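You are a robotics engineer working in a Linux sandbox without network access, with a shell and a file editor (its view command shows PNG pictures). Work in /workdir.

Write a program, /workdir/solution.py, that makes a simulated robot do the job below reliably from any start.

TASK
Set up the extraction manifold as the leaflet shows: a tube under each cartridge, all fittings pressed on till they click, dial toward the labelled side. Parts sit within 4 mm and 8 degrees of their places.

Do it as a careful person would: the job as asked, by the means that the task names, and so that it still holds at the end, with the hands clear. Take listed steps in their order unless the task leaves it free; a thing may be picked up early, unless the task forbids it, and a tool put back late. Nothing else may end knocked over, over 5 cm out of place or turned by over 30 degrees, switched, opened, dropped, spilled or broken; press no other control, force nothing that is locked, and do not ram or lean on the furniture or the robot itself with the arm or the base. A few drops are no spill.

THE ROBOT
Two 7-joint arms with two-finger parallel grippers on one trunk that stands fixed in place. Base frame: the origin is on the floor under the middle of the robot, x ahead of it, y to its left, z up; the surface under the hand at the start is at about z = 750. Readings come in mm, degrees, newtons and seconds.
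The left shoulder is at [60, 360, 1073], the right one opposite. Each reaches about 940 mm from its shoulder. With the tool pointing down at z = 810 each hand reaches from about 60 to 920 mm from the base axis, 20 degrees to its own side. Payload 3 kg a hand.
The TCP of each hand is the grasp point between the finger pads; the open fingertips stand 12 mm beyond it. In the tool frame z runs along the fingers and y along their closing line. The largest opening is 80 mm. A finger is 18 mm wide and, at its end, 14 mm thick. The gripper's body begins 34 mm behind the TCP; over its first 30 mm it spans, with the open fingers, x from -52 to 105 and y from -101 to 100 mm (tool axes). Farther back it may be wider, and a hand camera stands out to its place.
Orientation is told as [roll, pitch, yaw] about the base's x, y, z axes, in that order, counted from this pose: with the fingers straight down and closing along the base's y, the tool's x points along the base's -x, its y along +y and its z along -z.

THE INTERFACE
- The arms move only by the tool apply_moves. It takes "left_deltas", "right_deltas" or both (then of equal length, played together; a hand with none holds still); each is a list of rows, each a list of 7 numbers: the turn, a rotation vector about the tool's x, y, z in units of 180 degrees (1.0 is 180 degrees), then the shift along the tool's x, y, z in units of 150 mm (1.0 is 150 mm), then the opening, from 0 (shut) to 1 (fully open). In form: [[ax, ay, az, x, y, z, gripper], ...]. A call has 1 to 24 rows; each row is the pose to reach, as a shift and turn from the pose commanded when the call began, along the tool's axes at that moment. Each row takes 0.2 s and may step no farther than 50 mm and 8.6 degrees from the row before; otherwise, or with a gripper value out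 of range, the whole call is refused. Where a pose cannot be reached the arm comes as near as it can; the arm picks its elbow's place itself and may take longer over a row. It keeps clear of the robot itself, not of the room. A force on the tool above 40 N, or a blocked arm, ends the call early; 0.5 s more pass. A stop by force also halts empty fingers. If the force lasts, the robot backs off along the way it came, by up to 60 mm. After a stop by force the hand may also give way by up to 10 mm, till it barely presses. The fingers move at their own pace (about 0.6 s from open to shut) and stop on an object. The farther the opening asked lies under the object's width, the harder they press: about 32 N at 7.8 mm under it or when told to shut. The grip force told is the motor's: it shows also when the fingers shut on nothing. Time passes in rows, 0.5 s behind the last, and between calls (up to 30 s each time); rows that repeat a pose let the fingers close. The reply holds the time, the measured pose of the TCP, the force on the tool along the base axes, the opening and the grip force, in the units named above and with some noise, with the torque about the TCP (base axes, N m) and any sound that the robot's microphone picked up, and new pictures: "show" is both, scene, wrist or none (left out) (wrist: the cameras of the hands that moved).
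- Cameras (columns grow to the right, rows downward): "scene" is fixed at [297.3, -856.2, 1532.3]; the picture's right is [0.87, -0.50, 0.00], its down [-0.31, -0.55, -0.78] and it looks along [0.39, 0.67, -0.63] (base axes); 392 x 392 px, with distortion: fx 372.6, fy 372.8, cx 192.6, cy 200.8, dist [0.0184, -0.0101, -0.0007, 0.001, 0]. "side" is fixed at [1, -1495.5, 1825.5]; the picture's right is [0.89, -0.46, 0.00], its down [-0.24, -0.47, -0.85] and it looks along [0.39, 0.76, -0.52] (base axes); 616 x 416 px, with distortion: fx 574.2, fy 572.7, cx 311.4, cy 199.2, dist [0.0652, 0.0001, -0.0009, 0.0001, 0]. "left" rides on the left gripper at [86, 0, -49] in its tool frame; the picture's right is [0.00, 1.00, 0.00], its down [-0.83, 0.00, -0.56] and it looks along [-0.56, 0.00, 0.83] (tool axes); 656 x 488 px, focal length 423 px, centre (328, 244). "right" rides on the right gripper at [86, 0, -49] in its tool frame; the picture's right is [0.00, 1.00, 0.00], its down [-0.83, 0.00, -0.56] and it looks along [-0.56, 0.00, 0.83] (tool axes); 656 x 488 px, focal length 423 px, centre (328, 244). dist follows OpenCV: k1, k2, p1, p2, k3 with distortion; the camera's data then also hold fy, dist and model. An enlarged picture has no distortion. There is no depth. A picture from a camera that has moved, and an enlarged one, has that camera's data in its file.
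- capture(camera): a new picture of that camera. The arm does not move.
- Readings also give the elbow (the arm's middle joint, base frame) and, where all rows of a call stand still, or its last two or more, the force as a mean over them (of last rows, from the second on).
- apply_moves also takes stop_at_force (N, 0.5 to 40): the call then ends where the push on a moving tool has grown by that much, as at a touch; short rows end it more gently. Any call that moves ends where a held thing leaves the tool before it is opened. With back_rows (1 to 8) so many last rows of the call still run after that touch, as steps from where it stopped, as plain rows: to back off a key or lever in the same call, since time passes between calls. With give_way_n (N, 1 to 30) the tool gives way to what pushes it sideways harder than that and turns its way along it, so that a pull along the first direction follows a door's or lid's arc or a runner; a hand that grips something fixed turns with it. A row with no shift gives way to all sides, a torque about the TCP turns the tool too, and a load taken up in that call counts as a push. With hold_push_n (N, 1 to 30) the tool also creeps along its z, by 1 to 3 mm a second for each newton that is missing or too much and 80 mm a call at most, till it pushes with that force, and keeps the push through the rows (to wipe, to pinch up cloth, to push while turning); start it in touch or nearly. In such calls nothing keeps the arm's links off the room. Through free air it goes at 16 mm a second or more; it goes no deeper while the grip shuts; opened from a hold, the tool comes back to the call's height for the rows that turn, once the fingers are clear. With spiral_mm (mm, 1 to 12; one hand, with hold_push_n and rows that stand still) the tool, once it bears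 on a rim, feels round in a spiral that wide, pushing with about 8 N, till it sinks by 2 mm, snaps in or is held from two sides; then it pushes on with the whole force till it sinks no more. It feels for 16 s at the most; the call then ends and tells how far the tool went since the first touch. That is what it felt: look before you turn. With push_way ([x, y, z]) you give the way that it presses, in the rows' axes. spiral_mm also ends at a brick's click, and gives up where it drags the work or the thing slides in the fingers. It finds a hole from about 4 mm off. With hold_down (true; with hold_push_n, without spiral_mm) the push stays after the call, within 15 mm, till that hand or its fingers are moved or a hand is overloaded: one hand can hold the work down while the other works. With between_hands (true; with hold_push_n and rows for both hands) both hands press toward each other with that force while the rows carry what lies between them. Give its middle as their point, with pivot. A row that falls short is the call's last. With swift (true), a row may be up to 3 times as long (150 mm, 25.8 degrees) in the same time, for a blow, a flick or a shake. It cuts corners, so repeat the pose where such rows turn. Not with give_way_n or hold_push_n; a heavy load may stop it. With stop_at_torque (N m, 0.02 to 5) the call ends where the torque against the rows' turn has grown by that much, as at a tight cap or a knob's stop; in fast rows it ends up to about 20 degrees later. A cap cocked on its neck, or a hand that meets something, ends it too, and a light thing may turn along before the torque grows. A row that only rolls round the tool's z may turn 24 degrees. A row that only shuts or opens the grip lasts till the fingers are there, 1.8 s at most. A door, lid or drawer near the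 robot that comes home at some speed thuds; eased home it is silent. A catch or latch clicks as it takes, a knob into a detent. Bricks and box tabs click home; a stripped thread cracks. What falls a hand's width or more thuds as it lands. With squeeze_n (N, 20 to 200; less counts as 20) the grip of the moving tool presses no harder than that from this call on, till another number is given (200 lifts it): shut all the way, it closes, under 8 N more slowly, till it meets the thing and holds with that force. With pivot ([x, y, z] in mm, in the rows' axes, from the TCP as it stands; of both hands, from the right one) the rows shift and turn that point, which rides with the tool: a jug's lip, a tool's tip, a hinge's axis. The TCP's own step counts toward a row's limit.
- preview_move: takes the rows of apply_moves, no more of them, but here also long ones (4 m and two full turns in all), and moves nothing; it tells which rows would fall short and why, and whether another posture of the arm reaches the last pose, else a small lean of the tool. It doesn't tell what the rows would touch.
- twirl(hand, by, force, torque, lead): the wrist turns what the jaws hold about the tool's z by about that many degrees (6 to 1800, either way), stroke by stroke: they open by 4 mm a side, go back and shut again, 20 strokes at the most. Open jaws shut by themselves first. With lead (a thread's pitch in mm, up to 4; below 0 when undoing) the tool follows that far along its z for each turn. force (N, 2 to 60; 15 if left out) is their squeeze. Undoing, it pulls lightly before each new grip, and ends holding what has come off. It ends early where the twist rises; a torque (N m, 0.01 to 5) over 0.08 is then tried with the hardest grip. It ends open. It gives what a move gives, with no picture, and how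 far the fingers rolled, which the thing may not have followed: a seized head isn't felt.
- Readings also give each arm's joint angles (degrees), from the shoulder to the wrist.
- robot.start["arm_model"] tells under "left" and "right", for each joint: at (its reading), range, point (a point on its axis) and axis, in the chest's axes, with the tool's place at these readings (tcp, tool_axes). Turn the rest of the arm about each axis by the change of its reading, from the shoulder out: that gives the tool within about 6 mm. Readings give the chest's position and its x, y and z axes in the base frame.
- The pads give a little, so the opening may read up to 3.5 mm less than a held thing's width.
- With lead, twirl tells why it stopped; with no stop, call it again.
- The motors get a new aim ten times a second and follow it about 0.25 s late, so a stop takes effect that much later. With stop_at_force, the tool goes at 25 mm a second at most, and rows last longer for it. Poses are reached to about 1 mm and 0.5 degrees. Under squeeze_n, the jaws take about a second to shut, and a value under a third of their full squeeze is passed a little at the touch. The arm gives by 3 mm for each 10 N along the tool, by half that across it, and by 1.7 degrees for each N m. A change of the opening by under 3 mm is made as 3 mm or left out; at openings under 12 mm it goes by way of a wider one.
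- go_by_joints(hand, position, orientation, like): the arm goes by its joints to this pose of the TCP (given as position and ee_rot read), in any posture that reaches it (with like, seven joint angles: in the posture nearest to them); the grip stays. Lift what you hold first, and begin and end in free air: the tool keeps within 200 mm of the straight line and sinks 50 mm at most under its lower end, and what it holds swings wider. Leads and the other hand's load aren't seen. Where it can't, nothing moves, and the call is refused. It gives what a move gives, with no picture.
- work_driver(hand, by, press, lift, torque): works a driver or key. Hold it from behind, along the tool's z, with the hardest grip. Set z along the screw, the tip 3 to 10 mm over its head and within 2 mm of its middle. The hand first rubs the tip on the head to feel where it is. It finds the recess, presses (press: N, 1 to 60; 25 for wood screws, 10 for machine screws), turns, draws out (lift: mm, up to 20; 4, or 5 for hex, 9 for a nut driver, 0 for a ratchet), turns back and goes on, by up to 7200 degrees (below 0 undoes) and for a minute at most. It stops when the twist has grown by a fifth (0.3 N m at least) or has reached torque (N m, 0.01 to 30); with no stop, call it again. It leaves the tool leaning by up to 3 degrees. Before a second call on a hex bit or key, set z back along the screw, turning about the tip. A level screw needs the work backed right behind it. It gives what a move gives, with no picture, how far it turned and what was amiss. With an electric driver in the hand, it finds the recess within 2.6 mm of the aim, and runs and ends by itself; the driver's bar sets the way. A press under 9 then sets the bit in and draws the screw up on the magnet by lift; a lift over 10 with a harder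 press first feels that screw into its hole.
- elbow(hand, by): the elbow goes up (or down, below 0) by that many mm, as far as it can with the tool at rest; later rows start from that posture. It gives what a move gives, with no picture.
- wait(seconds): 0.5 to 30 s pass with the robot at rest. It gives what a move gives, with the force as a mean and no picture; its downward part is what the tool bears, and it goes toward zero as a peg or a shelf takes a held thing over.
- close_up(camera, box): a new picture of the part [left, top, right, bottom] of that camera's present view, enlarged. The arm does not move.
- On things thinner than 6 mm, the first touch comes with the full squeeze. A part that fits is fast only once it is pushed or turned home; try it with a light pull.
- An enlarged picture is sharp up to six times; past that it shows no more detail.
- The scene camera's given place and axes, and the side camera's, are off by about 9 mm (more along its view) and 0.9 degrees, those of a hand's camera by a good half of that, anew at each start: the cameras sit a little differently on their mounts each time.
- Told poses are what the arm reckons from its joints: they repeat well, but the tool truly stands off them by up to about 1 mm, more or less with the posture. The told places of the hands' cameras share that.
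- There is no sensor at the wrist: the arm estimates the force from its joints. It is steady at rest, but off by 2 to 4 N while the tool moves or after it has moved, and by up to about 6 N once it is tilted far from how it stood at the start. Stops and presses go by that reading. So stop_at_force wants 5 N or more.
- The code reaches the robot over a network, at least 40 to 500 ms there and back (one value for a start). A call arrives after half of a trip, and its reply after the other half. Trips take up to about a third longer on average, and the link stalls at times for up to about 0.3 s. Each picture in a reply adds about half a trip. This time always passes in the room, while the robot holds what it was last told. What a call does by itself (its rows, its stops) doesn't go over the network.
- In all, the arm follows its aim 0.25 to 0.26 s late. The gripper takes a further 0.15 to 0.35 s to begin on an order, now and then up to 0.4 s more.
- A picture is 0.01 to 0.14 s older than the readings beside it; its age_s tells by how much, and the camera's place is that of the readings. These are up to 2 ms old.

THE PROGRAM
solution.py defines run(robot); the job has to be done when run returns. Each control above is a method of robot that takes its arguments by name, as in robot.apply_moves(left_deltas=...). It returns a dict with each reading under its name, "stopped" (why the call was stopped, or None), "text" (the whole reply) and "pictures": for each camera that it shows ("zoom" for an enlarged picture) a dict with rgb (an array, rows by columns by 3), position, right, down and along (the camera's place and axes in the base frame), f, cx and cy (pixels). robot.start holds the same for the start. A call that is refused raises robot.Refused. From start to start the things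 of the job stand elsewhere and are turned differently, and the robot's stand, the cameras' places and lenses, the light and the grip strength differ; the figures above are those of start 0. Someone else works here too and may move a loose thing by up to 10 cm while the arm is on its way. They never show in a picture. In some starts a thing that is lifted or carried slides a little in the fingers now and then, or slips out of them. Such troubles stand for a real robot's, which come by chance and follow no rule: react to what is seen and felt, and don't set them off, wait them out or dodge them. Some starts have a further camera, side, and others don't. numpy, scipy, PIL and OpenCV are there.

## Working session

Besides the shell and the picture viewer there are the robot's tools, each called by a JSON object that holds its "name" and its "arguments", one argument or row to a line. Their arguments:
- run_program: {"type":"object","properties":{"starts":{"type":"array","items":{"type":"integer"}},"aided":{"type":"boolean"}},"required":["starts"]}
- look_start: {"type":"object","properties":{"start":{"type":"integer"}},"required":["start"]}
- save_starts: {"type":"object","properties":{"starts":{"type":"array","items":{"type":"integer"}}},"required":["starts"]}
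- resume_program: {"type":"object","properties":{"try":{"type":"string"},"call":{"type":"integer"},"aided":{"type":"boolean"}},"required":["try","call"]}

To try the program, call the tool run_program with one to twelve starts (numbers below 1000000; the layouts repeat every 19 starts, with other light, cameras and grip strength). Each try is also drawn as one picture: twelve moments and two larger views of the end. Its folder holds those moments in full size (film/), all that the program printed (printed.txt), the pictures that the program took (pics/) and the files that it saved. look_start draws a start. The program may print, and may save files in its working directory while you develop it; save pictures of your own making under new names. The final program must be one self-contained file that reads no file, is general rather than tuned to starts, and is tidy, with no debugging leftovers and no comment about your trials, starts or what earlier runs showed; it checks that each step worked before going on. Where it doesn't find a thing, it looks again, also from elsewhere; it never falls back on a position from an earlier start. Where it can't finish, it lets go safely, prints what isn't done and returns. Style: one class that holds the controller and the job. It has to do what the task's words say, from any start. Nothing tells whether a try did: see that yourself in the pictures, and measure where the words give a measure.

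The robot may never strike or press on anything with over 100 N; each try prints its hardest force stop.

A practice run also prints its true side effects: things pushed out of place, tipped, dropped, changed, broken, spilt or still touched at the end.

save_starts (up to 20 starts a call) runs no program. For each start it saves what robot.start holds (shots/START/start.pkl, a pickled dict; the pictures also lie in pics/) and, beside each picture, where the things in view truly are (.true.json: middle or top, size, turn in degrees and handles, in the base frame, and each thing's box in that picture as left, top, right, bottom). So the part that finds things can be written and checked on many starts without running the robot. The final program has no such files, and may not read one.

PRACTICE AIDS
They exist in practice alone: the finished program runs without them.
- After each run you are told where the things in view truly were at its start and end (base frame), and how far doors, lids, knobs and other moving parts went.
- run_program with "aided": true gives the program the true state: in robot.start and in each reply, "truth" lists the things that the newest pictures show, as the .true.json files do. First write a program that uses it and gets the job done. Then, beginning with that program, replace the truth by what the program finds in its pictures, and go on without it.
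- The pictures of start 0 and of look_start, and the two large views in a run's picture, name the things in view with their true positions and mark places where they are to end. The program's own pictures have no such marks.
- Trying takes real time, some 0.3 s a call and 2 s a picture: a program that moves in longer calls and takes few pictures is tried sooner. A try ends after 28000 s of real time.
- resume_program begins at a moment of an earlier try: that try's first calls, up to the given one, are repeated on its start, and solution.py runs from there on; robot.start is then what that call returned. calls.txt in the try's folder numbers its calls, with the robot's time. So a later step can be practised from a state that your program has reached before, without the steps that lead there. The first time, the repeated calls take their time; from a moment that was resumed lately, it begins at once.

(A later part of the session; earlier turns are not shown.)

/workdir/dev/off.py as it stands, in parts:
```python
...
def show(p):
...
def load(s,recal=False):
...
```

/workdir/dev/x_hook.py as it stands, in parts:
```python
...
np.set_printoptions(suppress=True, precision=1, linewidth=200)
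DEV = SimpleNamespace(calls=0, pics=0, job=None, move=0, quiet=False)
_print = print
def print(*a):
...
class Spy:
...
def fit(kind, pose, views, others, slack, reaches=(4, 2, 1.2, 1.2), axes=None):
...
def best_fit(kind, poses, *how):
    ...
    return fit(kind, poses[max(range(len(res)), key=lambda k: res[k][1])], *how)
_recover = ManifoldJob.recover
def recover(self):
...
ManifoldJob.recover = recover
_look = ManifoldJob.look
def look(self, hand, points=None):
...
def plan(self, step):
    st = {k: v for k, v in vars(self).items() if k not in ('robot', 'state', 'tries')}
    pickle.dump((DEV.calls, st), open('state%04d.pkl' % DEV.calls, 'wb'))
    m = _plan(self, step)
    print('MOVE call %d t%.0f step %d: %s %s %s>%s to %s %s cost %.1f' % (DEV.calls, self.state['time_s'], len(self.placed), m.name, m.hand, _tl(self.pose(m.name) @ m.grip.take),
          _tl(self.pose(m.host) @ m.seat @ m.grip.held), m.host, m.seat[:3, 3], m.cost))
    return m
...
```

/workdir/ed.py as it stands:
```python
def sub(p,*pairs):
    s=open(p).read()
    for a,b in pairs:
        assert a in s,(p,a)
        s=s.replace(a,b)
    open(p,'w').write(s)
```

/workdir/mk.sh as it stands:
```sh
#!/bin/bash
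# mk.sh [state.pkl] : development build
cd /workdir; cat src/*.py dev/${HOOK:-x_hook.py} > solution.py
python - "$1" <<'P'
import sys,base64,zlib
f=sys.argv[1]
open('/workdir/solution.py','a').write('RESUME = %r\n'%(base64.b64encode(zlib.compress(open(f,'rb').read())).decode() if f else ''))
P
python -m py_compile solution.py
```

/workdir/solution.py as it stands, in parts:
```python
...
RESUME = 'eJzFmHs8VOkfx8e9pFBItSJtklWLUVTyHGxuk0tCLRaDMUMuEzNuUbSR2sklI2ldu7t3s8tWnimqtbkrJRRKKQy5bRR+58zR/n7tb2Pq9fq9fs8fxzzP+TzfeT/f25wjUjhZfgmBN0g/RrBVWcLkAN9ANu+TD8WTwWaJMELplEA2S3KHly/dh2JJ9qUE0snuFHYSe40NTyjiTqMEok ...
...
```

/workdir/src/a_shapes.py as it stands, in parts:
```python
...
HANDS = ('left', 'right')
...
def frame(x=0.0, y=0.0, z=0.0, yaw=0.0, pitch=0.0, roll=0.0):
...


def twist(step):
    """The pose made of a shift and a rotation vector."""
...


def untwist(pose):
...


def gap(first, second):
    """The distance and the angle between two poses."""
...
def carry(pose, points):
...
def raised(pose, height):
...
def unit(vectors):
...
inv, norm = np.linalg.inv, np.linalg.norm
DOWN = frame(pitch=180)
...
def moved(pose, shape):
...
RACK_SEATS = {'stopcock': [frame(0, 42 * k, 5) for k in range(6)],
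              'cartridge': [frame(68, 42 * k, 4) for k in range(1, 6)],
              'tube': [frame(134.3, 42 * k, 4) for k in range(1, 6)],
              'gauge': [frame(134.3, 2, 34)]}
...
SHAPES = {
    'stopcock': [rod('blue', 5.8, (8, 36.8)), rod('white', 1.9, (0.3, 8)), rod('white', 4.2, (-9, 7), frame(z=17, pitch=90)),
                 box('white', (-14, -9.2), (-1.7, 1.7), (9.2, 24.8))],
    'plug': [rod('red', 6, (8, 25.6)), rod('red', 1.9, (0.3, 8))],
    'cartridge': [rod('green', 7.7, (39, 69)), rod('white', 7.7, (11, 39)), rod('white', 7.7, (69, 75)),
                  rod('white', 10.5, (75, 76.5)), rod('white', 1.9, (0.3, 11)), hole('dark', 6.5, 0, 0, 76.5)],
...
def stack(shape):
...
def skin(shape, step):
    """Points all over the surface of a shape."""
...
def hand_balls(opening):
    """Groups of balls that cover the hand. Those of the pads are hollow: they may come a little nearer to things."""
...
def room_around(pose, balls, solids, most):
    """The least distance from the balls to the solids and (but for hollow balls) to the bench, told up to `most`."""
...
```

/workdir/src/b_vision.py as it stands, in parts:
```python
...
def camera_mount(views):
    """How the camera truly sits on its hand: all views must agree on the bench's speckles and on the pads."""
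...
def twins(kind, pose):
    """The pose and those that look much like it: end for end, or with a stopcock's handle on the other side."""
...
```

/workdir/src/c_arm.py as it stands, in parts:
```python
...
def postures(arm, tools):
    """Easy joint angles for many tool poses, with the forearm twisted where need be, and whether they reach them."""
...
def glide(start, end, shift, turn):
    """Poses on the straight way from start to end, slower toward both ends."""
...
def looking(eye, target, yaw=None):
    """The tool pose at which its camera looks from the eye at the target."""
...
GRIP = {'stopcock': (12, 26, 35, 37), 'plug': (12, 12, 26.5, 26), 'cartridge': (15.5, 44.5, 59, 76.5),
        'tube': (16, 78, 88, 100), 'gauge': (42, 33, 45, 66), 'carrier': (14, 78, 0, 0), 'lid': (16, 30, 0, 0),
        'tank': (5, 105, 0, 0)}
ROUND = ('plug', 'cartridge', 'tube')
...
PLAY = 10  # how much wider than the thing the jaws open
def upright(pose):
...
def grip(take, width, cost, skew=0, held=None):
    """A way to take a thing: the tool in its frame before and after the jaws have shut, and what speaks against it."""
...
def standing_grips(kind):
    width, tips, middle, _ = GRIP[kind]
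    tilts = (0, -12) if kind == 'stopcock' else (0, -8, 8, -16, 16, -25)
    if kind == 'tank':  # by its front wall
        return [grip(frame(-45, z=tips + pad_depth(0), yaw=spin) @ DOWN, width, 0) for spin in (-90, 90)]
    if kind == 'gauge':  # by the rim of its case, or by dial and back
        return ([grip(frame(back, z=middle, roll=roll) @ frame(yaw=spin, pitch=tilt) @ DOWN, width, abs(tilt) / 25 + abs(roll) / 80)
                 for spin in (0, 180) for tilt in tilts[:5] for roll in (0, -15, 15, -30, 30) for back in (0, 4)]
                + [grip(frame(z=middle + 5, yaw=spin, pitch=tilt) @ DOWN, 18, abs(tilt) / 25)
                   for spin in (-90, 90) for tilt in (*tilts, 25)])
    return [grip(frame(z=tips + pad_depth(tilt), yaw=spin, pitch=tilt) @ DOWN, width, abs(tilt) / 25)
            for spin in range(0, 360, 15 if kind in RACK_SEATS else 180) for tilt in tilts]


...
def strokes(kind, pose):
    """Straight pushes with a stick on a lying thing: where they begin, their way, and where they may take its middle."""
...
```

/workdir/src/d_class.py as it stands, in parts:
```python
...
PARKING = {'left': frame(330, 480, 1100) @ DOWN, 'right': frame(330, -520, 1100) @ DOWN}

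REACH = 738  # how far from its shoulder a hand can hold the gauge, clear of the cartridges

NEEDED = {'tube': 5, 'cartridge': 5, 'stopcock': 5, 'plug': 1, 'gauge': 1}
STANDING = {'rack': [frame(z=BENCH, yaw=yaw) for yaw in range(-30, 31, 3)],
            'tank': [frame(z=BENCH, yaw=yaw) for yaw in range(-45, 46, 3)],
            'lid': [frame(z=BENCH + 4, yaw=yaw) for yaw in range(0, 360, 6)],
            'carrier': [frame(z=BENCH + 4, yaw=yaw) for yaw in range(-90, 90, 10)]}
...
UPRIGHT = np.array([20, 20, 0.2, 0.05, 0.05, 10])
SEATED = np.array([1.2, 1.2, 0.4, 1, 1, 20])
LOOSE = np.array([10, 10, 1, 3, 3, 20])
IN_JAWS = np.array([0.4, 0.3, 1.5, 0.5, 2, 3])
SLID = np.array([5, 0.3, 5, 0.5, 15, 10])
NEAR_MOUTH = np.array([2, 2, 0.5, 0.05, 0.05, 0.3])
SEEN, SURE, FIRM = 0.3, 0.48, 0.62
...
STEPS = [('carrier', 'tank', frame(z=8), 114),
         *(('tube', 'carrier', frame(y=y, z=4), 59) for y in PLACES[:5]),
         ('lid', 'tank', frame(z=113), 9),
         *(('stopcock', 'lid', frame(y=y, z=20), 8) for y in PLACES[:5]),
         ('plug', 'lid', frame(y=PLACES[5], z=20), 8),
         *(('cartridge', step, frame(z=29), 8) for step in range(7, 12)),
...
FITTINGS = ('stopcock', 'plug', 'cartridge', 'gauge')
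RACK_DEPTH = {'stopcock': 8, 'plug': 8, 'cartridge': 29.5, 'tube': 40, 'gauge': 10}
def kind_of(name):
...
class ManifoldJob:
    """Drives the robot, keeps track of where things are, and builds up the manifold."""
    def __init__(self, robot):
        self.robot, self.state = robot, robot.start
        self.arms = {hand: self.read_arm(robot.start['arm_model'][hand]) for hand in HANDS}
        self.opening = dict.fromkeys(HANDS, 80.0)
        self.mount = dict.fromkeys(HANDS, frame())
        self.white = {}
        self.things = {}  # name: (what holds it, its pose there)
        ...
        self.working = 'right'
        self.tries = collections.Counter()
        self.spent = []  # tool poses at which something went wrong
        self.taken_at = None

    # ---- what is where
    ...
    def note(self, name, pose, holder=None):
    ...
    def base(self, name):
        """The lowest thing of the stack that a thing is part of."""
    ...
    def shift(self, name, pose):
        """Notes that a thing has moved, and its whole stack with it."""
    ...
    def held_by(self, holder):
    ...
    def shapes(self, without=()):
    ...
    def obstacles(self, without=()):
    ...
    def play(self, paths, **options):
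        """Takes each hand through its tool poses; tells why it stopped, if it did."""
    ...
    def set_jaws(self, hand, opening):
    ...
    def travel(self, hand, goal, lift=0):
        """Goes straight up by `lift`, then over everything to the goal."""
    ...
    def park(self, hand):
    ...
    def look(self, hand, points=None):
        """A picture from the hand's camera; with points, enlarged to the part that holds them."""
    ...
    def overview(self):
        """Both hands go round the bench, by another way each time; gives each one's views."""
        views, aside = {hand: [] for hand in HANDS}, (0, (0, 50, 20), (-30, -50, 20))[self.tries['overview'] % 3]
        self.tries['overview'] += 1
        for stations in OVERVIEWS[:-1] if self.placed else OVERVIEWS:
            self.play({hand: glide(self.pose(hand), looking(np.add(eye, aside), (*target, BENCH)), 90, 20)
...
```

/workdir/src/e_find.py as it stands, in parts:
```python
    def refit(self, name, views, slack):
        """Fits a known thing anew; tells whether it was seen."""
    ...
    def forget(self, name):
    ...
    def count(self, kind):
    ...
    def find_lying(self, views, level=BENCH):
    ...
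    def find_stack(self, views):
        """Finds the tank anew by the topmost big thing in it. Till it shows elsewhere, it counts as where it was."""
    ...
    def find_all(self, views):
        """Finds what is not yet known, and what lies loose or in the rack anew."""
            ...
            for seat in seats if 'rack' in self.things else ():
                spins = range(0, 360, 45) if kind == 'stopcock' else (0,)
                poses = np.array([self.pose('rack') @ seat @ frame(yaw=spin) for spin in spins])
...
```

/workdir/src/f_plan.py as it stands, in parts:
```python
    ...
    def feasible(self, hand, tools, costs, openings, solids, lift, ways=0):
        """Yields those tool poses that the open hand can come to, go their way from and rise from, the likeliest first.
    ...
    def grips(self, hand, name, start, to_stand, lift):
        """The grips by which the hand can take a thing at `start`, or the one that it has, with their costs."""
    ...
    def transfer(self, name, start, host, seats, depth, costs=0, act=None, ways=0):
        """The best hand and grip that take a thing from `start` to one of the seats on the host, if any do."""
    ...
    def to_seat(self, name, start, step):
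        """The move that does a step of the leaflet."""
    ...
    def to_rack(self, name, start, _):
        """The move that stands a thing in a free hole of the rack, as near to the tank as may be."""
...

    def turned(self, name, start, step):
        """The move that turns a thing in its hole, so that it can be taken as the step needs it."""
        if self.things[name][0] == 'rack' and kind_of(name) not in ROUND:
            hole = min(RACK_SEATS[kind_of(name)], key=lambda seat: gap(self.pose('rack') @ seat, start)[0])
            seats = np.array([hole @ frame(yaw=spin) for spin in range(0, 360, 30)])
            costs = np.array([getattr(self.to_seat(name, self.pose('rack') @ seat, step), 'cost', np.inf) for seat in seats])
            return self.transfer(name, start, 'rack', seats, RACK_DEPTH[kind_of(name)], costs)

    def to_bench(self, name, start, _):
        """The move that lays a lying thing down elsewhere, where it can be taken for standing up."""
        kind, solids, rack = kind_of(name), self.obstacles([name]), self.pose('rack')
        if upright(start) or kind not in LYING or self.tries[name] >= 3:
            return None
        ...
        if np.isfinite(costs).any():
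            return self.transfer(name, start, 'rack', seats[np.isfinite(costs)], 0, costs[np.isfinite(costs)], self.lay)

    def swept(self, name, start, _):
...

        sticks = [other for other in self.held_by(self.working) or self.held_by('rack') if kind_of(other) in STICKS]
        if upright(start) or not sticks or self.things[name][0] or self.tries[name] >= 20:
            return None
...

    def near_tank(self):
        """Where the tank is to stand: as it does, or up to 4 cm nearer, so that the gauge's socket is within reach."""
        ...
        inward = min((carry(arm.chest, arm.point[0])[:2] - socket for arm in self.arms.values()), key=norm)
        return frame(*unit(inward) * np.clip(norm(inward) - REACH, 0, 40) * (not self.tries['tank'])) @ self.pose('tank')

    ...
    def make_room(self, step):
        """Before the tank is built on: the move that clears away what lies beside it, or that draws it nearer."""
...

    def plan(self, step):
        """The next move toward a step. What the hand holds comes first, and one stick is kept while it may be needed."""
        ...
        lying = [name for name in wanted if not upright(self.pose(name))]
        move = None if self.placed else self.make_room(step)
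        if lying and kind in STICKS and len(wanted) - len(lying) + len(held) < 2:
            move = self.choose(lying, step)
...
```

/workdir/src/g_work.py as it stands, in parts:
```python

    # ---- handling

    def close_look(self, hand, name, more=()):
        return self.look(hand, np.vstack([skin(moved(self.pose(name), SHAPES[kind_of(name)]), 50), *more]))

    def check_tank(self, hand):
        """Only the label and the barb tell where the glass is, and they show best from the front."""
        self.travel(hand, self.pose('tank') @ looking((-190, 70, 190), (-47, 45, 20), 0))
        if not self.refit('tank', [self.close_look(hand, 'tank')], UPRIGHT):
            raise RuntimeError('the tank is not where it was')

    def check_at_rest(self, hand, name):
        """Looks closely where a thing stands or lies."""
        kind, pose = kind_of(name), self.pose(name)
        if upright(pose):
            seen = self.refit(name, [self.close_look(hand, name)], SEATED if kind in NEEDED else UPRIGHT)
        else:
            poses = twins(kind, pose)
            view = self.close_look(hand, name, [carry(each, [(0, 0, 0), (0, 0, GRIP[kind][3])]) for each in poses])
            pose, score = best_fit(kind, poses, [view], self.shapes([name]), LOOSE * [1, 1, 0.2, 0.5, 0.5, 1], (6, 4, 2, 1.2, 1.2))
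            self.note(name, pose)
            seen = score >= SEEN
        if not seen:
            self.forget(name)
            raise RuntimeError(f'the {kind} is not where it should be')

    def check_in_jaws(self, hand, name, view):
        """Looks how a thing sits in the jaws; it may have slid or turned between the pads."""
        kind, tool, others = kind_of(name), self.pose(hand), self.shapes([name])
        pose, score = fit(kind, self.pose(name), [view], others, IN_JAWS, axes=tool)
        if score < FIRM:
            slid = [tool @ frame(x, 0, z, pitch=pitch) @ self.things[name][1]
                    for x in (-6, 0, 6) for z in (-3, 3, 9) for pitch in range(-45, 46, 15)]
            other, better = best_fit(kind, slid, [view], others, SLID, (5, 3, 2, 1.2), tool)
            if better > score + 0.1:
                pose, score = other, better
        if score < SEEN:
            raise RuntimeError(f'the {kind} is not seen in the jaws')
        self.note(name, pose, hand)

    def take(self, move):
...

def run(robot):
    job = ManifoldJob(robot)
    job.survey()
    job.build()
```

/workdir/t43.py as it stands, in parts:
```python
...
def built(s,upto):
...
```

```bash
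cd /workdir; python - <<'E'
from ed import sub
sub('src/f_plan.py',
(" or self.tries[name] >= 3:",":"),(" or self.tries[name] >= 20:",":"),(", self.lay)",")"),("(not self.tries['tank'])","(not self.drawn)"))
sub('src/d_class.py',("""        self.tries = collections.Counter()
""","""        self.surveys, self.drawn = 0, False
"""),("[self.tries['overview'] % 3]\n        self.tries['overview'] += 1\n","[self.surveys % 3]\n"),
("  # tool poses at which something went wrong","  # tool poses that are better not tried again"))
s=open('src/g_work.py').read()
s='''
    # ---- handling

    def close_look(self, hand, name, more=()):
        return self.look(hand, np.vstack([skin(moved(self.pose(name), SHAPES[kind_of(name)]), 50), *more]))

    def check_tank(self, hand):
        """Only the label and the barb tell where the glass is, and they show best from the front."""
        self.travel(hand, self.pose('tank') @ looking((-190, 70, 190), (-47, 45, 20), 0))
        if not self.refit('tank', [self.close_look(hand, 'tank')], UPRIGHT):
            raise RuntimeError('the tank is not where it was')

    def check_at_rest(self, hand, name):
        """Looks closely where a thing stands or lies."""
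        kind, pose = kind_of(name), self.pose(name)
        if upright(pose):
            seen = self.refit(name, [self.close_look(hand, name)], SEATED if kind in NEEDED else UPRIGHT)
            if not seen and self.base(name) == 'tank':
                self.travel(hand, looking(pose[:3, 3] + (-130, 0, 190), pose[:3, 3]))
                self.find_stack([self.look(hand)])
                seen = self.refit(name, [self.close_look(hand, name)], SEATED if kind in NEEDED else UPRIGHT)
        else:
            poses = twins(kind, pose)
            view = self.close_look(hand, name, [carry(each, [(0, 0, 0), (0, 0, GRIP[kind][3])]) for each in poses])
            pose, score = best_fit(kind, poses, [view], self.shapes([name]), LOOSE * [1, 1, 0.2, 0.5, 0.5, 1], (6, 4, 2, 1.2, 1.2))
            self.note(name, pose)
            seen = score >= SEEN
        if not seen:
            self.forget(name)
            raise RuntimeError(f'the {kind} is not where it should be')

    def check_in_jaws(self, hand, name, view):
        """Looks how a thing sits in the jaws; it may have slid or turned between the pads."""
        kind, tool, others = kind_of(name), self.pose(hand), self.shapes([name])
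        pose, score = fit(kind, self.pose(name), [view], others, IN_JAWS, axes=tool)
        if score < FIRM:
            slid = [tool @ frame(x, 0, z, pitch=pitch) @ self.things[name][1]
                    for x in (-6, 0, 6) for z in (-3, 3, 9) for pitch in range(-45, 46, 15)]
            other, better = best_fit(kind, slid, [view], others, SLID, (5, 3, 2, 1.2), tool)
            if better > score + 0.1:
                pose, score = other, better
        if score < SEEN:
            raise RuntimeError(f'the {kind} is not seen in the jaws')
        self.note(name, pose, hand)

    def take(self, move):
        """Takes hold of the thing; tells False, with nothing touched, if it lies otherwise than was thought."""
        name, hand, way = move.name, move.hand, move.grip
        if hand != self.working:
            self.park(self.working)
        self.working, self.opening[hand] = hand, way.opening
        if 'tank' in (name, move.host):
            self.check_tank(hand)
        planned = self.pose(name) @ way.take
        self.attempt = planned
        self.travel(hand, planned @ frame(z=-60))
        if name != 'tank':
            self.check_at_rest(hand, name)
        tool = self.pose(name) @ way.take
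        if np.any(np.greater(gap(tool, planned), (4, 8))):
            return False
        tool = frame(*tool[:2, 3], planned[2, 3], untwist(tool @ inv(planned))[5]) @ frame(*-planned[:3, 3]) @ planned
        if self.move(hand, tool @ frame(z=-25), 20) or self.move(hand, tool, 8, stop_at_force=10):
            self.move(hand, tool @ frame(z=-60))
            raise RuntimeError(f'the hand met something on its way to the {kind_of(name)}')
        off = untwist(inv(self.pose(hand)) @ self.pose(name) @ way.take)
        if not -4 < self.set_jaws(hand, 0) - way.width < 2.5:
            self.set_jaws(hand, way.opening)
            self.move(hand, tool @ frame(z=-60))
            raise RuntimeError(f'the {kind_of(name)} was missed')
        self.things[name], self.taken_at = (hand, twist(off * [1, 0, 1, 0, 1, 0]) @ inv(way.held)), tool
        return True

    def holding(self, move, seat, height):
        """The tool pose that holds the thing so high over its seat."""
        return raised(seat, height) @ inv(self.things[move.name][1])

    def aim(self, move):
        """Brings the thing just over the mouth, looking from two heights; gives its seat, or None if the thing has slid."""
        name, hand, host = move.name, move.hand, move.host
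        seat, views = self.pose(host) @ move.seat, []
        mouth = frame(*raised(seat, move.depth)[:3, 3])
        self.attempt = self.holding(move, seat, 0)
        for height in (45 if move.depth and host == 'rack' else 18, 4) if move.depth else (18,):
            if views:
                self.move(hand, self.holding(move, seat, move.depth + height), 15)
            else:
                self.travel(hand, self.holding(move, seat, move.depth + height), move.lift)
            views.append(self.close_look(hand, name, [carry(mouth, list(itertools.product((-15, 15), (-35, 35), [0])))]))
            self.check_in_jaws(hand, name, views[-1])
            if np.any(np.greater(gap(inv(self.things[name][1]), move.grip.held), (4, 5))):
                return None
            views[-1].hand += moved(self.pose(name), SHAPES[kind_of(name)])
            if move.depth and host not in ('tank', 'carrier'):
                pose, score = fit(kind_of(host), self.pose(host), views, self.shapes([name, host]), NEAR_MOUTH, axes=mouth)
                if score >= SEEN:
                    seat = pose @ move.seat
                elif host != 'rack':
                    raise RuntimeError(f'the {kind_of(host)} is not where it was')
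        if move.depth and host != 'rack':
            self.shift(host, frame(*(seat - self.pose(host) @ move.seat)[:2, 3]) @ self.pose(host))
        return seat

    def ease(self, hand):
        """Takes back the push that the arm, like a spring, still holds."""
        if self.state[hand + '_ft_force'][2] > 4:
            self.move(hand, raised(self.pose(hand), 0.3 * self.state[hand + '_ft_force'][2]))

    def insert(self, move, seat):
        """Lowers the thing into its seat; if it bears on the rim, it feels round for the way in. Tells if it is in."""
        def is_in():
            return self.pose(name)[2, 3] - seat[2, 3] < max(move.depth - 3, 3)

        name, hand = move.name, move.hand
        self.move(hand, self.holding(move, seat, -2), 8, stop_at_force=8)
        if not is_in() and move.depth:
            self.play({hand: [self.pose(hand)] * 4}, hold_push_n=8, spiral_mm=4, push_way=(-self.pose(hand)[2, :3]).tolist())
            self.ease(hand)
            if is_in():
                self.move(hand, raised(self.pose(hand), seat[2, 3] - 2 - self.pose(name)[2, 3]), 8, stop_at_force=8)
        return is_in()

    def press(self, move, seat):
        """Pushes a fitting straight home, harder at a second go. Tells if it has clicked."""
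        for force in (24, 34):
            self.play({move.hand: [self.holding(move, seat, height) for height in np.linspace(move.depth + 2, -18, 24)]},
                      stop_at_force=force)
            if any(sound in self.state.get('heard', '') for sound in ('snap', 'click')):
                return True
            self.move(move.hand, self.holding(move, seat, move.depth + 2), 8)
        return False

    def let_go(self, hand):
        self.ease(hand)
        self.set_jaws(hand, min(80, round(self.state[hand + '_opening']) + PLAY + 1))
        self.move(hand, raised(self.pose(hand), 45), 20)

    def put(self, move):
        """Brings the held thing to its seat and lets go; tells False, still holding it, if it has slid in the jaws."""
        name, hand, seat = move.name, move.hand, self.aim(move)
        if seat is None:
            return False
        if not (self.press if move.host != 'rack' and kind_of(name) in FITTINGS else self.insert)(move, seat):
            self.move(hand, self.holding(move, seat, move.depth + 15))
            raise RuntimeError(f'the {kind_of(name)} does not go in')
        self.things[name] = move.host, move.seat
        self.let_go(hand)
        self.check_at_rest(hand, name)
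        return True

    def sweep(self, name, move):
        """Pushes a lying thing along the bench with the held stick, and looks where it has got to."""
        hand, seat = move.hand, self.aim(move)
        if seat is None:
            return
        begin, there = self.holding(move, seat, 0), self.pose(name)[:3, 3] + move.way / 2
        self.spent.append(begin)
        if not self.move(hand, begin, 8, stop_at_force=6):
            self.move(hand, frame(*move.way) @ begin, 8, stop_at_force=6)
            self.move(hand, frame(*unit(move.way) * -4) @ self.pose(hand))
        self.move(hand, raised(self.pose(hand), 45), 20)
        self.forget(name)
        self.travel(hand, looking(there + (-90, 0, 270), there))
        self.find_lying([self.look(hand)])
        if name not in self.things:
            raise RuntimeError(f'the {kind_of(name)} is out of sight')

    def draw(self, move):
        """Slides the tank along the bench, its front wall lifted a little."""
        hand, start = move.hand, self.pose(move.hand)
        goal = frame(*(self.pose('rack') @ move.seat - self.pose('tank'))[:2, 3]) @ start
        self.play({hand: [raised(start, 3), *glide(raised(start, 3), raised(goal, 3), 4, 6), goal]})
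        self.note('tank', frame(*(self.pose(hand) - start)[:2, 3]) @ inv(self.pose(hand) @ inv(start)) @ self.pose('tank'))
        self.drawn = True
        self.let_go(hand)

    # ---- the whole job

    def survey(self):
        self.opening = dict.fromkeys(HANDS, 80)
        views = self.overview()
        for hand in () if self.surveys else HANDS:
            self.mount[hand] = camera_mount(views[hand])
        self.surveys += 1
        self.find_all([view for pair in zip(*views.values()) for view in pair])
        self.park('left' if self.working == 'right' else 'right')

    def set_down(self, hand, name):
        """Sets a thing down by feel, however it sits in the jaws: a big one where it was taken, a small one in the open."""
        tool, solids = self.taken_at, self.obstacles()
        if kind_of(name) in NEEDED:
            spots = [self.pose('rack') @ frame(-85, y, 14) @ DOWN for y in range(-300, 300, 20)]
            costs = [-room_around(spot, np.array([[0, 0, -60, 0]]), solids, 70) / 10 for spot in spots]
            tool = spots[next(self.feasible(hand, np.array(spots), np.array(costs), 30, solids, 100), [15])[0]]
        self.travel(hand, raised(tool, 110), 15)
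        self.move(hand, tool, 8, stop_at_force=6)
        self.forget(name)
        self.let_go(hand)

    def free_hand(self):
        """Puts away what the hand holds, in the rack if that can be done."""
        hand = self.working
        for name in self.held_by(hand):
            if self.set_jaws(hand, 0) < 5:
                self.forget(name)
                continue
            move, self.in_trouble = None if self.in_trouble == name else self.to_rack(name, self.pose(name), None), name
            if not (move and self.put(move)):
                self.set_down(hand, name)
        self.in_trouble = None
        if self.surveys:
            self.travel(hand, PARKING[hand], 30)

    def do(self, step):
        """Makes moves until a step is done."""
        for _ in range(MOST_MOVES):
            kind, host, seat, depth = STEPS[step]
            move = self.plan((kind, self.placed.get(host, host), seat, depth))
            if (self.held_by(move.hand) or self.take(move)) and move.act(move) and move.host != 'rack':
                self.placed[step] = move.name
                return
        raise RuntimeError(f'no way was found to bring a {kind} to its place')

    def build(self):
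        """Goes through the steps. After a setback it frees the hand and looks the bench over again."""
        setbacks = collections.Counter()
        while len(self.placed) < len(STEPS):
            try:
                self.free_hand()
                self.survey()
                while len(self.placed) < len(STEPS):
                    self.do(min(set(range(len(STEPS))) - set(self.placed)))
            except (RuntimeError, self.robot.Refused) as trouble:
                self.report(trouble)
                self.spent += [] if self.attempt is None else [self.attempt]
                self.attempt = None
                setbacks[len(self.placed)] += 1
                if setbacks[len(self.placed)] > MOST_SETBACKS:
                    return

    def report(self, trouble):
        print(f'Setback: {trouble}.')

    def finish(self):
        """Leaves the hands empty and clear, and tells what isn't done."""
        for _ in range(3):
            try:
                self.free_hand()
                break
            except (RuntimeError, self.robot.Refused) as trouble:
                self.report(trouble)
        left = collections.Counter(kind for step, (kind, *_) in enumerate(STEPS) if step not in self.placed)
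        print('Not in place: ' + ', '.join(f'{number} x {kind}' for kind, number in left.items()) if left else 'The manifold is set up.')


def run(robot):
    job = ManifoldJob(robot)
    job.build()
    job.finish()
'''
open('src/g_work.py','w').write(s)
sub('src/d_class.py',("        self.taken_at = None\n","        self.attempt = self.taken_at = self.in_trouble = None\n"),
("REACH = 738","MOST_MOVES, MOST_SETBACKS = 40, 4  # for one step\nREACH = 738"))
# hook
s=open('dev/x_hook.py').read()
i=s.index("_recover = ManifoldJob.recover"); j=s.index("_look = ManifoldJob.look")
s=s[:i]+'''def report(self, trouble):
    print('TROUBLE step %d call %d' % (len(self.placed), DEV.calls), str(trouble)[:110])
    DEV.troubles += 1
    if DEV.troubles > DEV.most: raise KeyboardInterrupt('too many')
ManifoldJob.report = report
_survey = ManifoldJob.survey
def survey(self):
    if DEV.skip: return
    _survey(self)
    print('  found', {k: self.count(k) for k in [*NEEDED, *STANDING]})
ManifoldJob.survey = survey
_free = ManifoldJob.free_hand
def free_hand(self):
    if not DEV.skip: _free(self)
ManifoldJob.free_hand = free_hand
_overview = ManifoldJob.overview
def overview(self):
    views = _overview(self)
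    if self.surveys:
        pickle.dump(({h: [SimpleNamespace(**{k: x for k, x in vars(v).items() if k != 'image'}) for v in views[h]] for h in HANDS},
                     {k: v for k, v in vars(self).items() if k not in ('robot', 'state')}, {k: v for k, v in self.state.items() if k != 'pictures'}), open('survey%04d.pkl' % DEV.calls, 'wb'))
    return views
ManifoldJob.overview = overview
'''+s[j:]
i=s.index("def run(robot):")
s=s[:i]+'''def run(robot):
    job = DEV.job = ManifoldJob(Spy(robot)) if not RESUME else ManifoldJob.__new__(ManifoldJob)
    try:
        if RESUME:
            DEV.calls, st = pickle.loads(zlib.decompress(base64.b64decode(RESUME)))
            vars(job).update(st, robot=Spy(robot), state=robot.start)
            DEV.skip = True
        job.build()
        job.finish()
        print('DONE' if len(job.placed) == len(STEPS) else 'FAILED gave up step %d' % len(job.placed), 't%.0f' % job.state['time_s'])
    except BaseException as e:
        print('FAILED step', len(job.placed), repr(e)[:200], '' if isinstance(e, KeyboardInterrupt) else traceback.format_exc().splitlines()[-6:-1])
'''
s=s.replace("move=0, quiet=False)","move=0, quiet=False, skip=False, troubles=0, most=5)").replace("    st = {k: v for k, v in vars(self).items() if k not in ('robot', 'state', 'tries')}","    DEV.skip = False\n    st = {k: v for k, v in vars(self).items() if k not in ('robot', 'state')}")
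s=s.replace("to %s %s cost %.1f'","to %s %s cost %.1f %s'").replace("m.seat[:3, 3], m.cost))","m.seat[:3, 3], m.cost, m.way if m.way.any() else ''))")
open('dev/x_hook.py','w').write(s)
E
cat > t21.py <<'E'
exec(open('/workdir/dev/off.py').read())
def tl(T):
    y,p,r=Rotation.from_matrix((T@DOWN)[:3,:3]).as_euler('ZYX',degrees=True); return '%.0f/%.0f'%(y,p)+('r%.0f'%r if abs(r)>8 else '')
def dry(job,verbose):
    out=[]; rng=np.random.default_rng(0)
    while len(job.placed)<len(STEPS) and len(out)<70:
        step=len(job.placed)
        kind,host,seat,depth=STEPS[step]
        host=job.placed.get(host,host)
        try: m=job.plan((kind,host,seat,depth))
        except RuntimeError as e:
            if job.held_by(job.working): out.append('FAIL held '+str(e)); break
            left=[n for n in job.things if kind_of(n)==kind and n not in job.placed.values()]
            out.append('FAIL '+str(e)+' '+show(inv(job.pose('rack'))@job.pose(left[0]))[:42])
            job.things[left[0]]=(host,seat); job.placed[step]=left[0]; continue
        a=job.pose(m.name)@m.grip.take; b=job.pose(m.host)@m.seat@m.grip.held; job.working=m.hand; tag=''
        if m.way.any():
            n=m.act.args[0]; job.things[m.name]=(m.hand,inv(m.grip.held)); job.spent.append(b)
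            y,p,r=Rotation.from_matrix((b@DOWN)[:3,:3]).as_euler('ZYX',degrees=True)
            job.state=dict(job.state); job.state[m.hand+'_position']=raised(b,100)[:3,3]; job.state[m.hand+'_ee_rot']=[r,p,y]; job.state[m.hand+'_opening']=m.grip.width-1
            p=job.pose(n); o=min(strokes(kind_of(n),p),key=lambda e:norm(e[0][:3,3]-(job.pose('rack')@m.seat)[:3,3])+norm(e[1]-m.way))[2]
            job.note(n,frame(*(o-carry(p,(0,0,GRIP[kind_of(n)][3]/2)))[:2])@p); tag=' PUSH %s %.0f,%.0f'%(n[:2],*m.way[:2])
        elif m.name=='tank': tag=' DRAW %.0f'%gap(job.pose('tank'),job.pose('rack')@m.seat)[0]; job.note('tank',job.pose('rack')@m.seat); job.drawn=True
        elif not m.depth: job.note(m.name,job.pose('rack')@m.seat)
        else: job.things[m.name]=(m.host,m.seat)
        fin=m.host!='rack'
        if fin: job.placed[step]=m.name
        out.append('%s%s %s %s>%s%s %.1f%s'%(m.name[:2],m.name[-1] if m.name[-1].isdigit() else '',m.hand[0].upper(),tl(a),tl(b),'' if fin else ' @%.0f,%.0f'%tuple(m.seat[:2,3]),m.cost,tag))
    return len(out),' | '.join(out if verbose else [o for o in out if any(k in o for k in('FAIL','PUSH','DRAW')) or float(o.split()[-1])>4])
if __name__=='__main__':
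  for s in map(int,sys.argv[1:]):
    job=ManifoldJob(SimpleNamespace(start=pickle.load(open(f'dev/sv{s}.pkl','rb'))[1])); job.things=pickle.load(open(f'dev/th{s}.pkl','rb'))
    t0=time.time(); r=dry(job,len(sys.argv)<4)
    print(s,'rack %.0f,%.0f'%tuple(job.pose('rack')[:2,3]),'t %.0f'%(time.time()-t0),*r,flush=True)
E
export OMP_NUM_THREADS=1 OPENBLAS_NUM_THREADS=1; (python t21.py 0 1 2 3 4 5 6 7 8 9 > o1.txt 2>&1 &  python t21.py 10 11 12 13 14 15 16 17 18 > o2.txt 2>&1; wait); cat o1.txt o2.txt
```

```text
0 rack 662,-16 t 56 37 ta R 86/-0>86/-0 @83,-189 0.1 DRAW 26 | FAIL no gauge can be reached  134.1    2.0   34.0 lean   0.1 to  120.7 
1 rack 662,-115 t 54 37 tu5 R 45/-25>-75/-25 @138,-40 20.4 PUSH st -42,-11 | tu5 R -75/-25>-45/-25 @103,-57 14.2 PUSH st -42,0 | tu5 R -45/-25>-15/-25 @61,-43 7.5 PUSH st -40,-23 | ta R 90/0>90/0 @97,-197 0.1 DRAW 10
2 rack 560,-16 t 36 31 pl1 R 5/-20>65/-20 @-65,83 4.8 | st3 L -71/-20>-151/-20 @-60,-169 4.2
3 rack 564,35 t 50 32 
4 rack 462,-16 t 35 31 st3 L -15/-20>135/-20 @-64,-119 4.8
5 rack 513,84 t 31 32 pl1 R -7/-20>-127/-20 @-67,-190 5.1
6 rack 512,-17 t 28 30 
7 rack 611,-65 t 22 29 
8 rack 663,-66 t 27 35 ta R 90/0>90/0 @92,-197 0.1 DRAW 16
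9 rack 562,-116 t 26 32 
10 rack 562,-66 t 77 40 tu5 L -60/0>-90/-0 @135,-36 17.7 PUSH ca -42,0 | tu5 L -90/-0>-90/-0 @97,-36 12.8 PUSH ca -42,0 | tu5 L -90/-0>-90/-0 @59,-36 8.8 PUSH ca -42,0 | ca3 R 45/-0>-15/0 @4,-55 5.6 PUSH st -44,0 | ca3 R -15/0>105/-0 @-35,-59 3.4 PUSH st -44,0
11 rack 513,34 t 45 32 
12 rack 462,83 t 42 34 tu5 L -60/0>-90/-0 @86,-33 11.4 PUSH st -40,-23
13 rack 563,-16 t 39 33 pl1 L 91/20>-29/20 @-72,15 4.4
14 rack 663,36 t 61 42 tu5 L -60/-16>-60/-16 @137,-35 18.6 PUSH ca -42,0 | tu5 L -60/-16>-90/-16 @99,-35 12.8 PUSH ca -42,0 | tu5 L -90/-16>-90/-16 @61,-35 8.0 PUSH ca -42,0 | ta R 88/-0>88/-0 @73,-206 0.3 DRAW 38 | ca3 L -45/-0>-45/-0 @-27,264 2.1 PUSH ca -22,-38 | FAIL no gauge can be reached  134.1    2.0   34.0 lean   0.2 to -146.7 
15 rack 512,84 t 29 30 
16 rack 512,-65 t 28 33 tu5 L -60/-0>-90/-0 @120,-34 16.4 PUSH st -41,-11
17 rack 613,-66 t 24 31 
18 rack 661,-16 t 26 35 ta R 91/0>91/0 @87,-208 0.1 DRAW 25 | FAIL no gauge can be reached  134.3    2.2   33.9 lean   0.1 to  124.6 
```

```bash
cd /workdir; cat > t44.py <<'E'
exec(open('/workdir/t43.py').read().split("if __name__")[0])
for s in (0,14,18,8):
    job=built(s,18); job.note('tank',job.near_tank()); job.drawn=True
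    st=job.pose('gauge 1'); ways=standing_grips('gauge')
    goal=job.pose('lid')@STEPS[18][2]
    print(s,'put',[(h,[(k,tl(goal@ways[k].held)) for k,_,c in job.feasible(h,np.array([goal@w.held for w in ways]),np.array([w.cost for w in ways]),[round(w.width)+PLAY for w in ways],job.obstacles(['gauge 1']),10)]) for h in HANDS])
    for spin in range(0,360,30):
        st=job.pose('rack')@RACK_SEATS['gauge'][0]@frame(yaw=spin)
        print('  ',spin,[(h,sorted(int(k) for k,_,c in job.feasible(h,np.array([st@w.held for w in ways]),np.array([w.cost for w in ways]),[round(w.width)+PLAY for w in ways],job.obstacles(['gauge 1']),10) if k%2==0 or k>=100)) for h in HANDS])
    break
E
export OMP_NUM_THREADS=1 OPENBLAS_NUM_THREADS=1; python t44.py
```

```text
Traceback (most recent call last):
  File "/workdir/t44.py", line 1, in <module>
    exec(open('/workdir/t43.py').read().split("if __name__")[0])
    ~~~~^^^^^^^^^^^^^^^^^^^^^^^^^^^^^^^^^^^^^^^^^^^^^^^^^^^^^^^^
  File "<string>", line 1
    exec(open('/workdir/t22.py').read().split("
                                              ^
SyntaxError: unterminated string literal (detected at line 1)
```

```bash
cd /workdir; cat >> dev/off.py <<'E'
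def tl(T):
    y,p,r=Rotation.from_matrix((T@DOWN)[:3,:3]).as_euler('ZYX',degrees=True); return '%.0f/%.0f'%(y,p)+('r%.0f'%r if abs(r)>8 else '')
def mk(s):
    job=ManifoldJob(SimpleNamespace(start=pickle.load(open(f'/workdir/dev/sv{s}.pkl','rb'))[1])); job.things=pickle.load(open(f'/workdir/dev/th{s}.pkl','rb')); return job
def built(s,upto):
    job=mk(s)
    for step in range(upto):
        kind,host,seat,depth=STEPS[step]; host=job.placed.get(host,host)
        n=[n for n in job.things if kind_of(n)==kind and n not in job.placed.values()][0]
        job.things[n]=(host,seat); job.placed[step]=n
    return job
def why(job,name,tool,opening):
    o=[]
    for h in HANDS:
        j,r=postures(job.arms[h],tool[None]); o.append('%s%d'%(h[0],r[0]))
    for gi,g in enumerate(hand_balls(opening)):
        for n in job.things:
            if n==name: continue
            r=room_around(tool,g,stack(moved(job.pose(n),SHAPES[kind_of(n)])),9)
            rb=room_around(tool,g,stack(moved(frame(5000),SHAPES['plug'])),9)
            if r<4 and r<rb: o.append('g%d:%s %.1f'%(gi,n,r))
        if rb<4: o.append('g%d:bench %.1f'%(gi,rb))
    return tl(tool)+' '+' '.join(o)
E
sed -i "1s#.*#exec(open('/workdir/dev/off.py').read())#" t44.py; export OMP_NUM_THREADS=1 OPENBLAS_NUM_THREADS=1; python t44.py
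```

```text
0 put [('left', []), ('right', [(np.int64(20), '-4/8'), (np.int64(21), '-4/8'), (np.int64(48), '4/14r31')])]
   0 [('left', [6, 12, 16, 36, 56, 72, 76, 96, 105, 113]), ('right', [])]
   30 [('left', [2, 6, 12, 16, 26, 32, 36, 46, 52, 56, 66, 72, 76, 86, 92, 96, 103, 105]), ('right', [10, 12, 16, 32, 36, 70, 72, 76, 92, 96])]
   60 [('left', [22, 26, 42, 46, 52, 56, 62, 66, 72, 76, 82, 86, 92, 96]), ('right', [26, 52, 56, 66, 72, 76, 92, 96])]
   90 [('left', [42, 46, 52, 56, 62, 66, 72, 76, 82, 86, 96]), ('right', [42, 46, 56, 72, 76, 96])]
   120 [('left', [22, 42, 62, 66, 80, 82, 86]), ('right', [22, 42, 62, 66, 82, 86, 101, 109])]
   150 [('left', [44, 48, 84, 88]), ('right', [])]
   180 [('left', [8, 24, 28, 48, 58, 64, 68, 88, 106, 112]), ('right', [])]
   210 [('left', [4, 8, 18, 24, 28, 38, 44, 48, 54, 58, 64, 68, 78, 84, 88, 98, 110, 112]), ('right', [20, 24, 28, 44, 48, 60, 64, 68, 84, 88])]
   240 [('left', [4, 8, 14, 18, 24, 28, 34, 38, 44, 48, 74, 78, 94, 98]), ('right', [4, 8, 18, 24, 28, 44, 48, 78])]
   270 [('left', [4, 8, 14, 18, 24, 28, 34, 38, 48, 94, 98]), ('right', [8, 24, 28, 48, 94, 98])]
   300 [('left', [14, 18, 30, 34, 38, 74, 94]), ('right', [14, 18, 34, 38, 74, 94, 102, 108])]
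   330 [('left', [32, 36, 92, 96]), ('right', [])]
```

```bash
cd /workdir; python - <<'E'
from ed import sub
sub('src/c_arm.py',("for back in (0, 4)]","for back in (0, 6)]"),("abs(tilt) / 25 + abs(roll) / 80)","abs(tilt) / 25 + abs(roll) / 80 + back / 20)"))
sub('src/f_plan.py',
("""    def turned(self, name, start, step):
        \"\"\"The move that turns a thing in its hole, so that it can be taken as the step needs it.\"\"\"
""","""    def cost_among(self, things, name, start, step):
        \"\"\"What a step would cost if these were the things.\"\"\"
        known, self.things = self.things, things
        move, self.things = self.to_seat(name, start, step), known
        return move.cost if move else np.inf

    def turned(self, name, start, step, things=None):
        \"\"\"The move that turns a thing in its hole, so that it can be taken as the step needs it.\"\"\"
"""),
("getattr(self.to_seat(name, self.pose('rack') @ seat, step), 'cost', np.inf)","self.cost_among(things or self.things, name, self.pose('rack') @ seat, step)"),
("""    def plan(self, step):""","""    def gauge_turned(self):
        \"\"\"Before the lid is in the way: the move that turns the gauge, if it couldn't be taken beside the whole manifold.\"\"\"
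        for name in (name for name in self.held_by('rack') if kind_of(name) == 'gauge'):
            later = {other: self.things[other] for other in ('rack', 'tank', name)}
            for number, (kind, host, seat, _) in enumerate(STEPS[:-1]):
                later[f'{kind} {number}' if kind in NEEDED else kind] = host if host in STANDING else f'stopcock {host}', seat
            if self.cost_among(later, name, self.pose(name), STEPS[-1]) > 2.5:
                move = self.turned(name, self.pose(name), STEPS[-1], later)
                return move if move and gap(move.seat, self.things[name][1])[1] > 15 else None

    def plan(self, step):"""),
("        move = None if self.placed else self.make_room(step)\n","        move = self.make_room(step) if kind == 'carrier' else self.gauge_turned() if kind == 'lid' else None\n"))
sub('src/e_find.py',("spins = range(0, 360, 45) if kind == 'stopcock' else (0,)","spins = (0,) if kind in ROUND else range(0, 360, 30)"))
sub('t21.py',("any(k in o for k in('FAIL','PUSH','DRAW'))","any(k in o for k in('FAIL','PUSH','DRAW','ga1'))"))
E
export OMP_NUM_THREADS=1 OPENBLAS_NUM_THREADS=1; (python t21.py 0 1 2 3 4 5 6 7 8 9 > o1.txt 2>&1 &  python t21.py 10 11 12 13 14 15 16 17 18 > o2.txt 2>&1; wait); cat o1.txt o2.txt | sed 's/[a-z0-9]* [LR] [-0-9/>]* @[-0-9,]* [0-9.]* PUSH [a-z]* [-0-9,]* |/P/g'
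```

```text
0 rack 662,-16 t 32 37 ta R 86/-0>86/-0 @83,-189 0.1 DRAW 26 | FAIL no gauge can be reached  134.1    2.0   34.0 lean   0.1 to  120.7 
1 rack 662,-115 t 28 37 P P P ta R 90/0>90/0 @97,-197 0.1 DRAW 10 | ga1 R -90/-0>30/-0 @134,2 1.3 | ga1 R 120/8>-0/8 0.8
2 rack 560,-16 t 19 31 pl1 R 5/-20>65/-20 @-65,83 4.8 | st3 L -71/-20>-151/-20 @-60,-169 4.2 | ga1 R -0/8>-1/8 0.8
3 rack 564,35 t 27 32 ga1 L -90/-0>-60/0 @134,2 1.2 | ga1 R 30/8>1/8 0.9
4 rack 462,-16 t 20 31 st3 L -15/-20>135/-20 @-64,-119 4.8 | ga1 R -4/15r-16>-4/15r-16 1.1
5 rack 513,84 t 19 32 pl1 R -7/-20>-127/-20 @-67,-190 5.1 | ga1 L -8/14r-31>-12/14r-31 2.1
6 rack 512,-17 t 19 30 ga1 R -0/8>-4/8 0.8
7 rack 611,-65 t 15 29 ga1 R -0/8>0/8 0.8
8 rack 663,-66 t 25 35 ta R 90/0>90/0 @92,-197 0.1 DRAW 16 | ga1 R -90/8>120/8 @134,2 2.8 | ga1 R -150/8>-0/8 1.7
9 rack 562,-116 t 24 32 ga1 R 90/-0>120/-0 @134,2 1.4 | ga1 R 26/15r-16>-7/15r-16 1.0
10 rack 562,-66 t 29 39 P P P P P ga1 R -3/8r-15>6/8r-15 1.9
11 rack 513,34 t 22 32 ga1 R -2/8r-15>-3/8r-15 2.0
12 rack 462,83 t 22 34 P ga1 L -4/15r-15>-7/15r-16 1.1
13 rack 563,-16 t 21 33 pl1 L 91/20>-29/20 @-72,15 4.4 | ga1 R -0/8>2/8 0.9
14 rack 663,36 t 48 44 P P P ta R 88/-0>88/-0 @73,-206 0.3 DRAW 38 | ga1 L 0/-16>-90/-16 @134,2 4.9 | ga1 L -90/0r15>-120/0r15 @134,2 3.4 | P ga1 R -112/14r31>6/14r31 2.8
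15 rack 512,84 t 18 30 ga1 L -2/8r-15>-8/8r-15 1.9
16 rack 512,-65 t 20 33 P ga1 R -4/15r-16>-4/15r-16 1.3
17 rack 613,-66 t 23 31 ga1 L 179/0r15>-90/0r15 @134,2 1.6 | ga1 R 90/16>-2/16 0.8
18 rack 661,-16 t 31 37 ta R 91/0>91/0 @87,-208 0.1 DRAW 25 | ga1 R -91/16>-150/16 @134,2 4.3 | ga1 R 122/-8r-15>32/-8r-15 @134,2 2.5 | ga1 R -150/8>1/8 1.0
```

```bash
cd /workdir; cat > t44.py <<'E'
exec(open('/workdir/dev/off.py').read())
for s in (7,0):
    job=built(s,18); job.note('tank',job.near_tank()); job.drawn=True
    goal=job.pose('lid')@STEPS[18][2]; ways=standing_grips('gauge')
    for k in (0,1,3,21): print(k,why(job,'gauge 1',goal@ways[k].held,52))
job=built(0,6); job.note('tank',job.near_tank()); job.drawn=True
for spin in range(0,360,30):
    st=job.pose('rack')@RACK_SEATS['gauge'][0]@frame(yaw=spin)
    print('  ',spin,[(h,sorted(int(k) for k,_,c in job.feasible(h,np.array([st@w.held for w in ways]),np.array([w.cost for w in ways]),[round(w.width)+PLAY for w in ways],job.obstacles(['gauge 1']),10) if k%2==0 or k>=100)) for h in HANDS])
E
export OMP_NUM_THREADS=1 OPENBLAS_NUM_THREADS=1; python t44.py
```

```text
0 0/0 l0 r1 g3:cartridge 1 0.2 g3:cartridge 2 0.2 g3:cartridge 3 0.2 g3:cartridge 4 0.2 g3:cartridge 5 0.2
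1 0/0 l0 r1
3 0/0r-15 l0 r1
21 0/8 l0 r1
0 -4/0 l0 r1 g3:cartridge 1 0.2 g3:cartridge 2 0.2 g3:cartridge 3 0.2 g3:cartridge 4 0.2 g3:cartridge 5 0.2
1 -4/0 l0 r1
3 -4/0r-15 l0 r1
21 -4/8 l0 r1
   0 [('left', [6, 12, 16, 32, 36, 56, 72, 76, 92, 96, 105, 113]), ('right', [32, 92, 104, 106])]
   30 [('left', [2, 12, 52, 72, 103]), ('right', [10, 12, 14, 30, 70, 72, 74, 90])]
   60 [('left', [2, 22, 52, 62, 72, 92]), ('right', [2, 52, 72, 92])]
   90 [('left', [22, 42, 52, 56, 62, 72, 76, 82, 96]), ('right', [22, 42, 56, 72, 76, 90, 92, 96])]
   120 [('left', [22, 26, 42, 46, 62, 66, 80, 82, 86]), ('right', [22, 26, 42, 46, 62, 66, 82, 86, 101, 103, 109, 111])]
   150 [('left', [44, 48, 84, 88]), ('right', [])]
   180 [('left', [8, 24, 28, 44, 48, 58, 64, 68, 84, 88, 106, 112]), ('right', [44, 84, 111, 113])]
   210 [('left', [4, 24, 54, 64, 110]), ('right', [20, 22, 24, 40, 60, 62, 64, 80])]
   240 [('left', [4, 14, 24, 44, 54, 74]), ('right', [4, 24, 44, 54])]
   270 [('left', [4, 8, 14, 24, 28, 34, 48, 74, 94]), ('right', [8, 24, 28, 40, 44, 48, 74, 94])]
   300 [('left', [14, 18, 30, 34, 38, 74, 78, 94, 98]), ('right', [14, 18, 34, 38, 74, 78, 94, 98, 102, 104, 108, 110])]
   330 [('left', [32, 36, 92, 96]), ('right', [])]
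```

```bash
cd /workdir; python - <<'E'
s=open('src/f_plan.py').read()
i=s.index("    def turned(self"); j=s.index("    def to_bench(self")
s=s[:i]+'''    def turned(self, name, start, step, things=None):
        """The move that turns a thing in its hole, all or part of the way, so that it can be taken as the step needs it."""
        kind, rack = kind_of(name), self.pose('rack')
        if self.things[name][0] != 'rack' or kind in ROUND:
            return None
        hole = min(RACK_SEATS[kind], key=lambda seat: gap(rack @ seat, start)[0])
        seats = [hole @ frame(yaw=spin) for spin in range(0, 360, 30)]
        costs = [self.cost_among(things or self.things, name, rack @ seat, step) for seat in seats]
        holds = [{(hand, way.held.tobytes()) for hand in HANDS for way, _ in self.grips(hand, name, rack @ seat, True, 10)}
                 for seat in seats]
        for _ in range(2):
            costs = [min([cost] + [later + 10 for later, theirs in zip(costs, holds) if mine & theirs])
                     for cost, mine in zip(costs, holds)]
        move = self.transfer(name, start, 'rack', seats, RACK_DEPTH[kind], costs)
        return move if move and gap(rack @ move.seat, start)[1] > 10 else None

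'''+s[j:]
s=s.replace("""                move = self.turned(name, self.pose(name), STEPS[-1], later)
                return move if move and gap(move.seat, self.things[name][1])[1] > 15 else None
""","""                return self.turned(name, self.pose(name), STEPS[-1], later)
""").replace("STEPS[-1]) > 2.5:","STEPS[-1]) > 3:")
open('src/f_plan.py','w').write(s)
E
export OMP_NUM_THREADS=1 OPENBLAS_NUM_THREADS=1; (python t21.py 0 1 8 > o1.txt 2>&1 &  python t21.py 14 18 17 > o2.txt 2>&1; wait); cat o1.txt o2.txt | sed 's/[a-z0-9]* [LR] [-0-9/>]* @[-0-9,]* [0-9.]* PUSH [a-z]* [-0-9,]* |/P/g'; ./mk.sh
```

```text
0 rack 662,-16 t 38 39 ta R 86/-0>86/-0 @83,-189 0.1 DRAW 26 | ga1 L 179/0r30>-90/0r30 @134,2 13.2 | ga1 R 88/8r-15>-152/8r-15 @134,2 4.0 | ga1 R -150/8>-4/8 1.6
1 rack 662,-115 t 29 37 P P P ta R 90/0>90/0 @97,-197 0.1 DRAW 10 | ga1 R -90/-0>30/-0 @134,2 1.3 | ga1 R 120/8>-0/8 0.8
8 rack 663,-66 t 27 35 ta R 90/0>90/0 @92,-197 0.1 DRAW 16 | ga1 R -90/8>120/8 @134,2 2.8 | ga1 R -150/8>-0/8 1.7
14 rack 663,36 t 48 44 P P P ta R 88/-0>88/-0 @73,-206 0.3 DRAW 38 | ga1 L 0/-16>-90/-16 @134,2 4.9 | ga1 L -90/0r15>-120/0r15 @134,2 3.4 | P ga1 R -112/14r31>6/14r31 2.8
18 rack 661,-16 t 29 36 ta R 91/0>91/0 @87,-208 0.1 DRAW 25 | ga1 R -91/16>-150/16 @134,2 4.3 | ga1 R -58/8r15>3/8r15 2.6
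17 rack 613,-66 t 27 31 ga1 L 179/0r15>-90/0r15 @134,2 1.6 | ga1 R 90/16>-2/16 0.8
```

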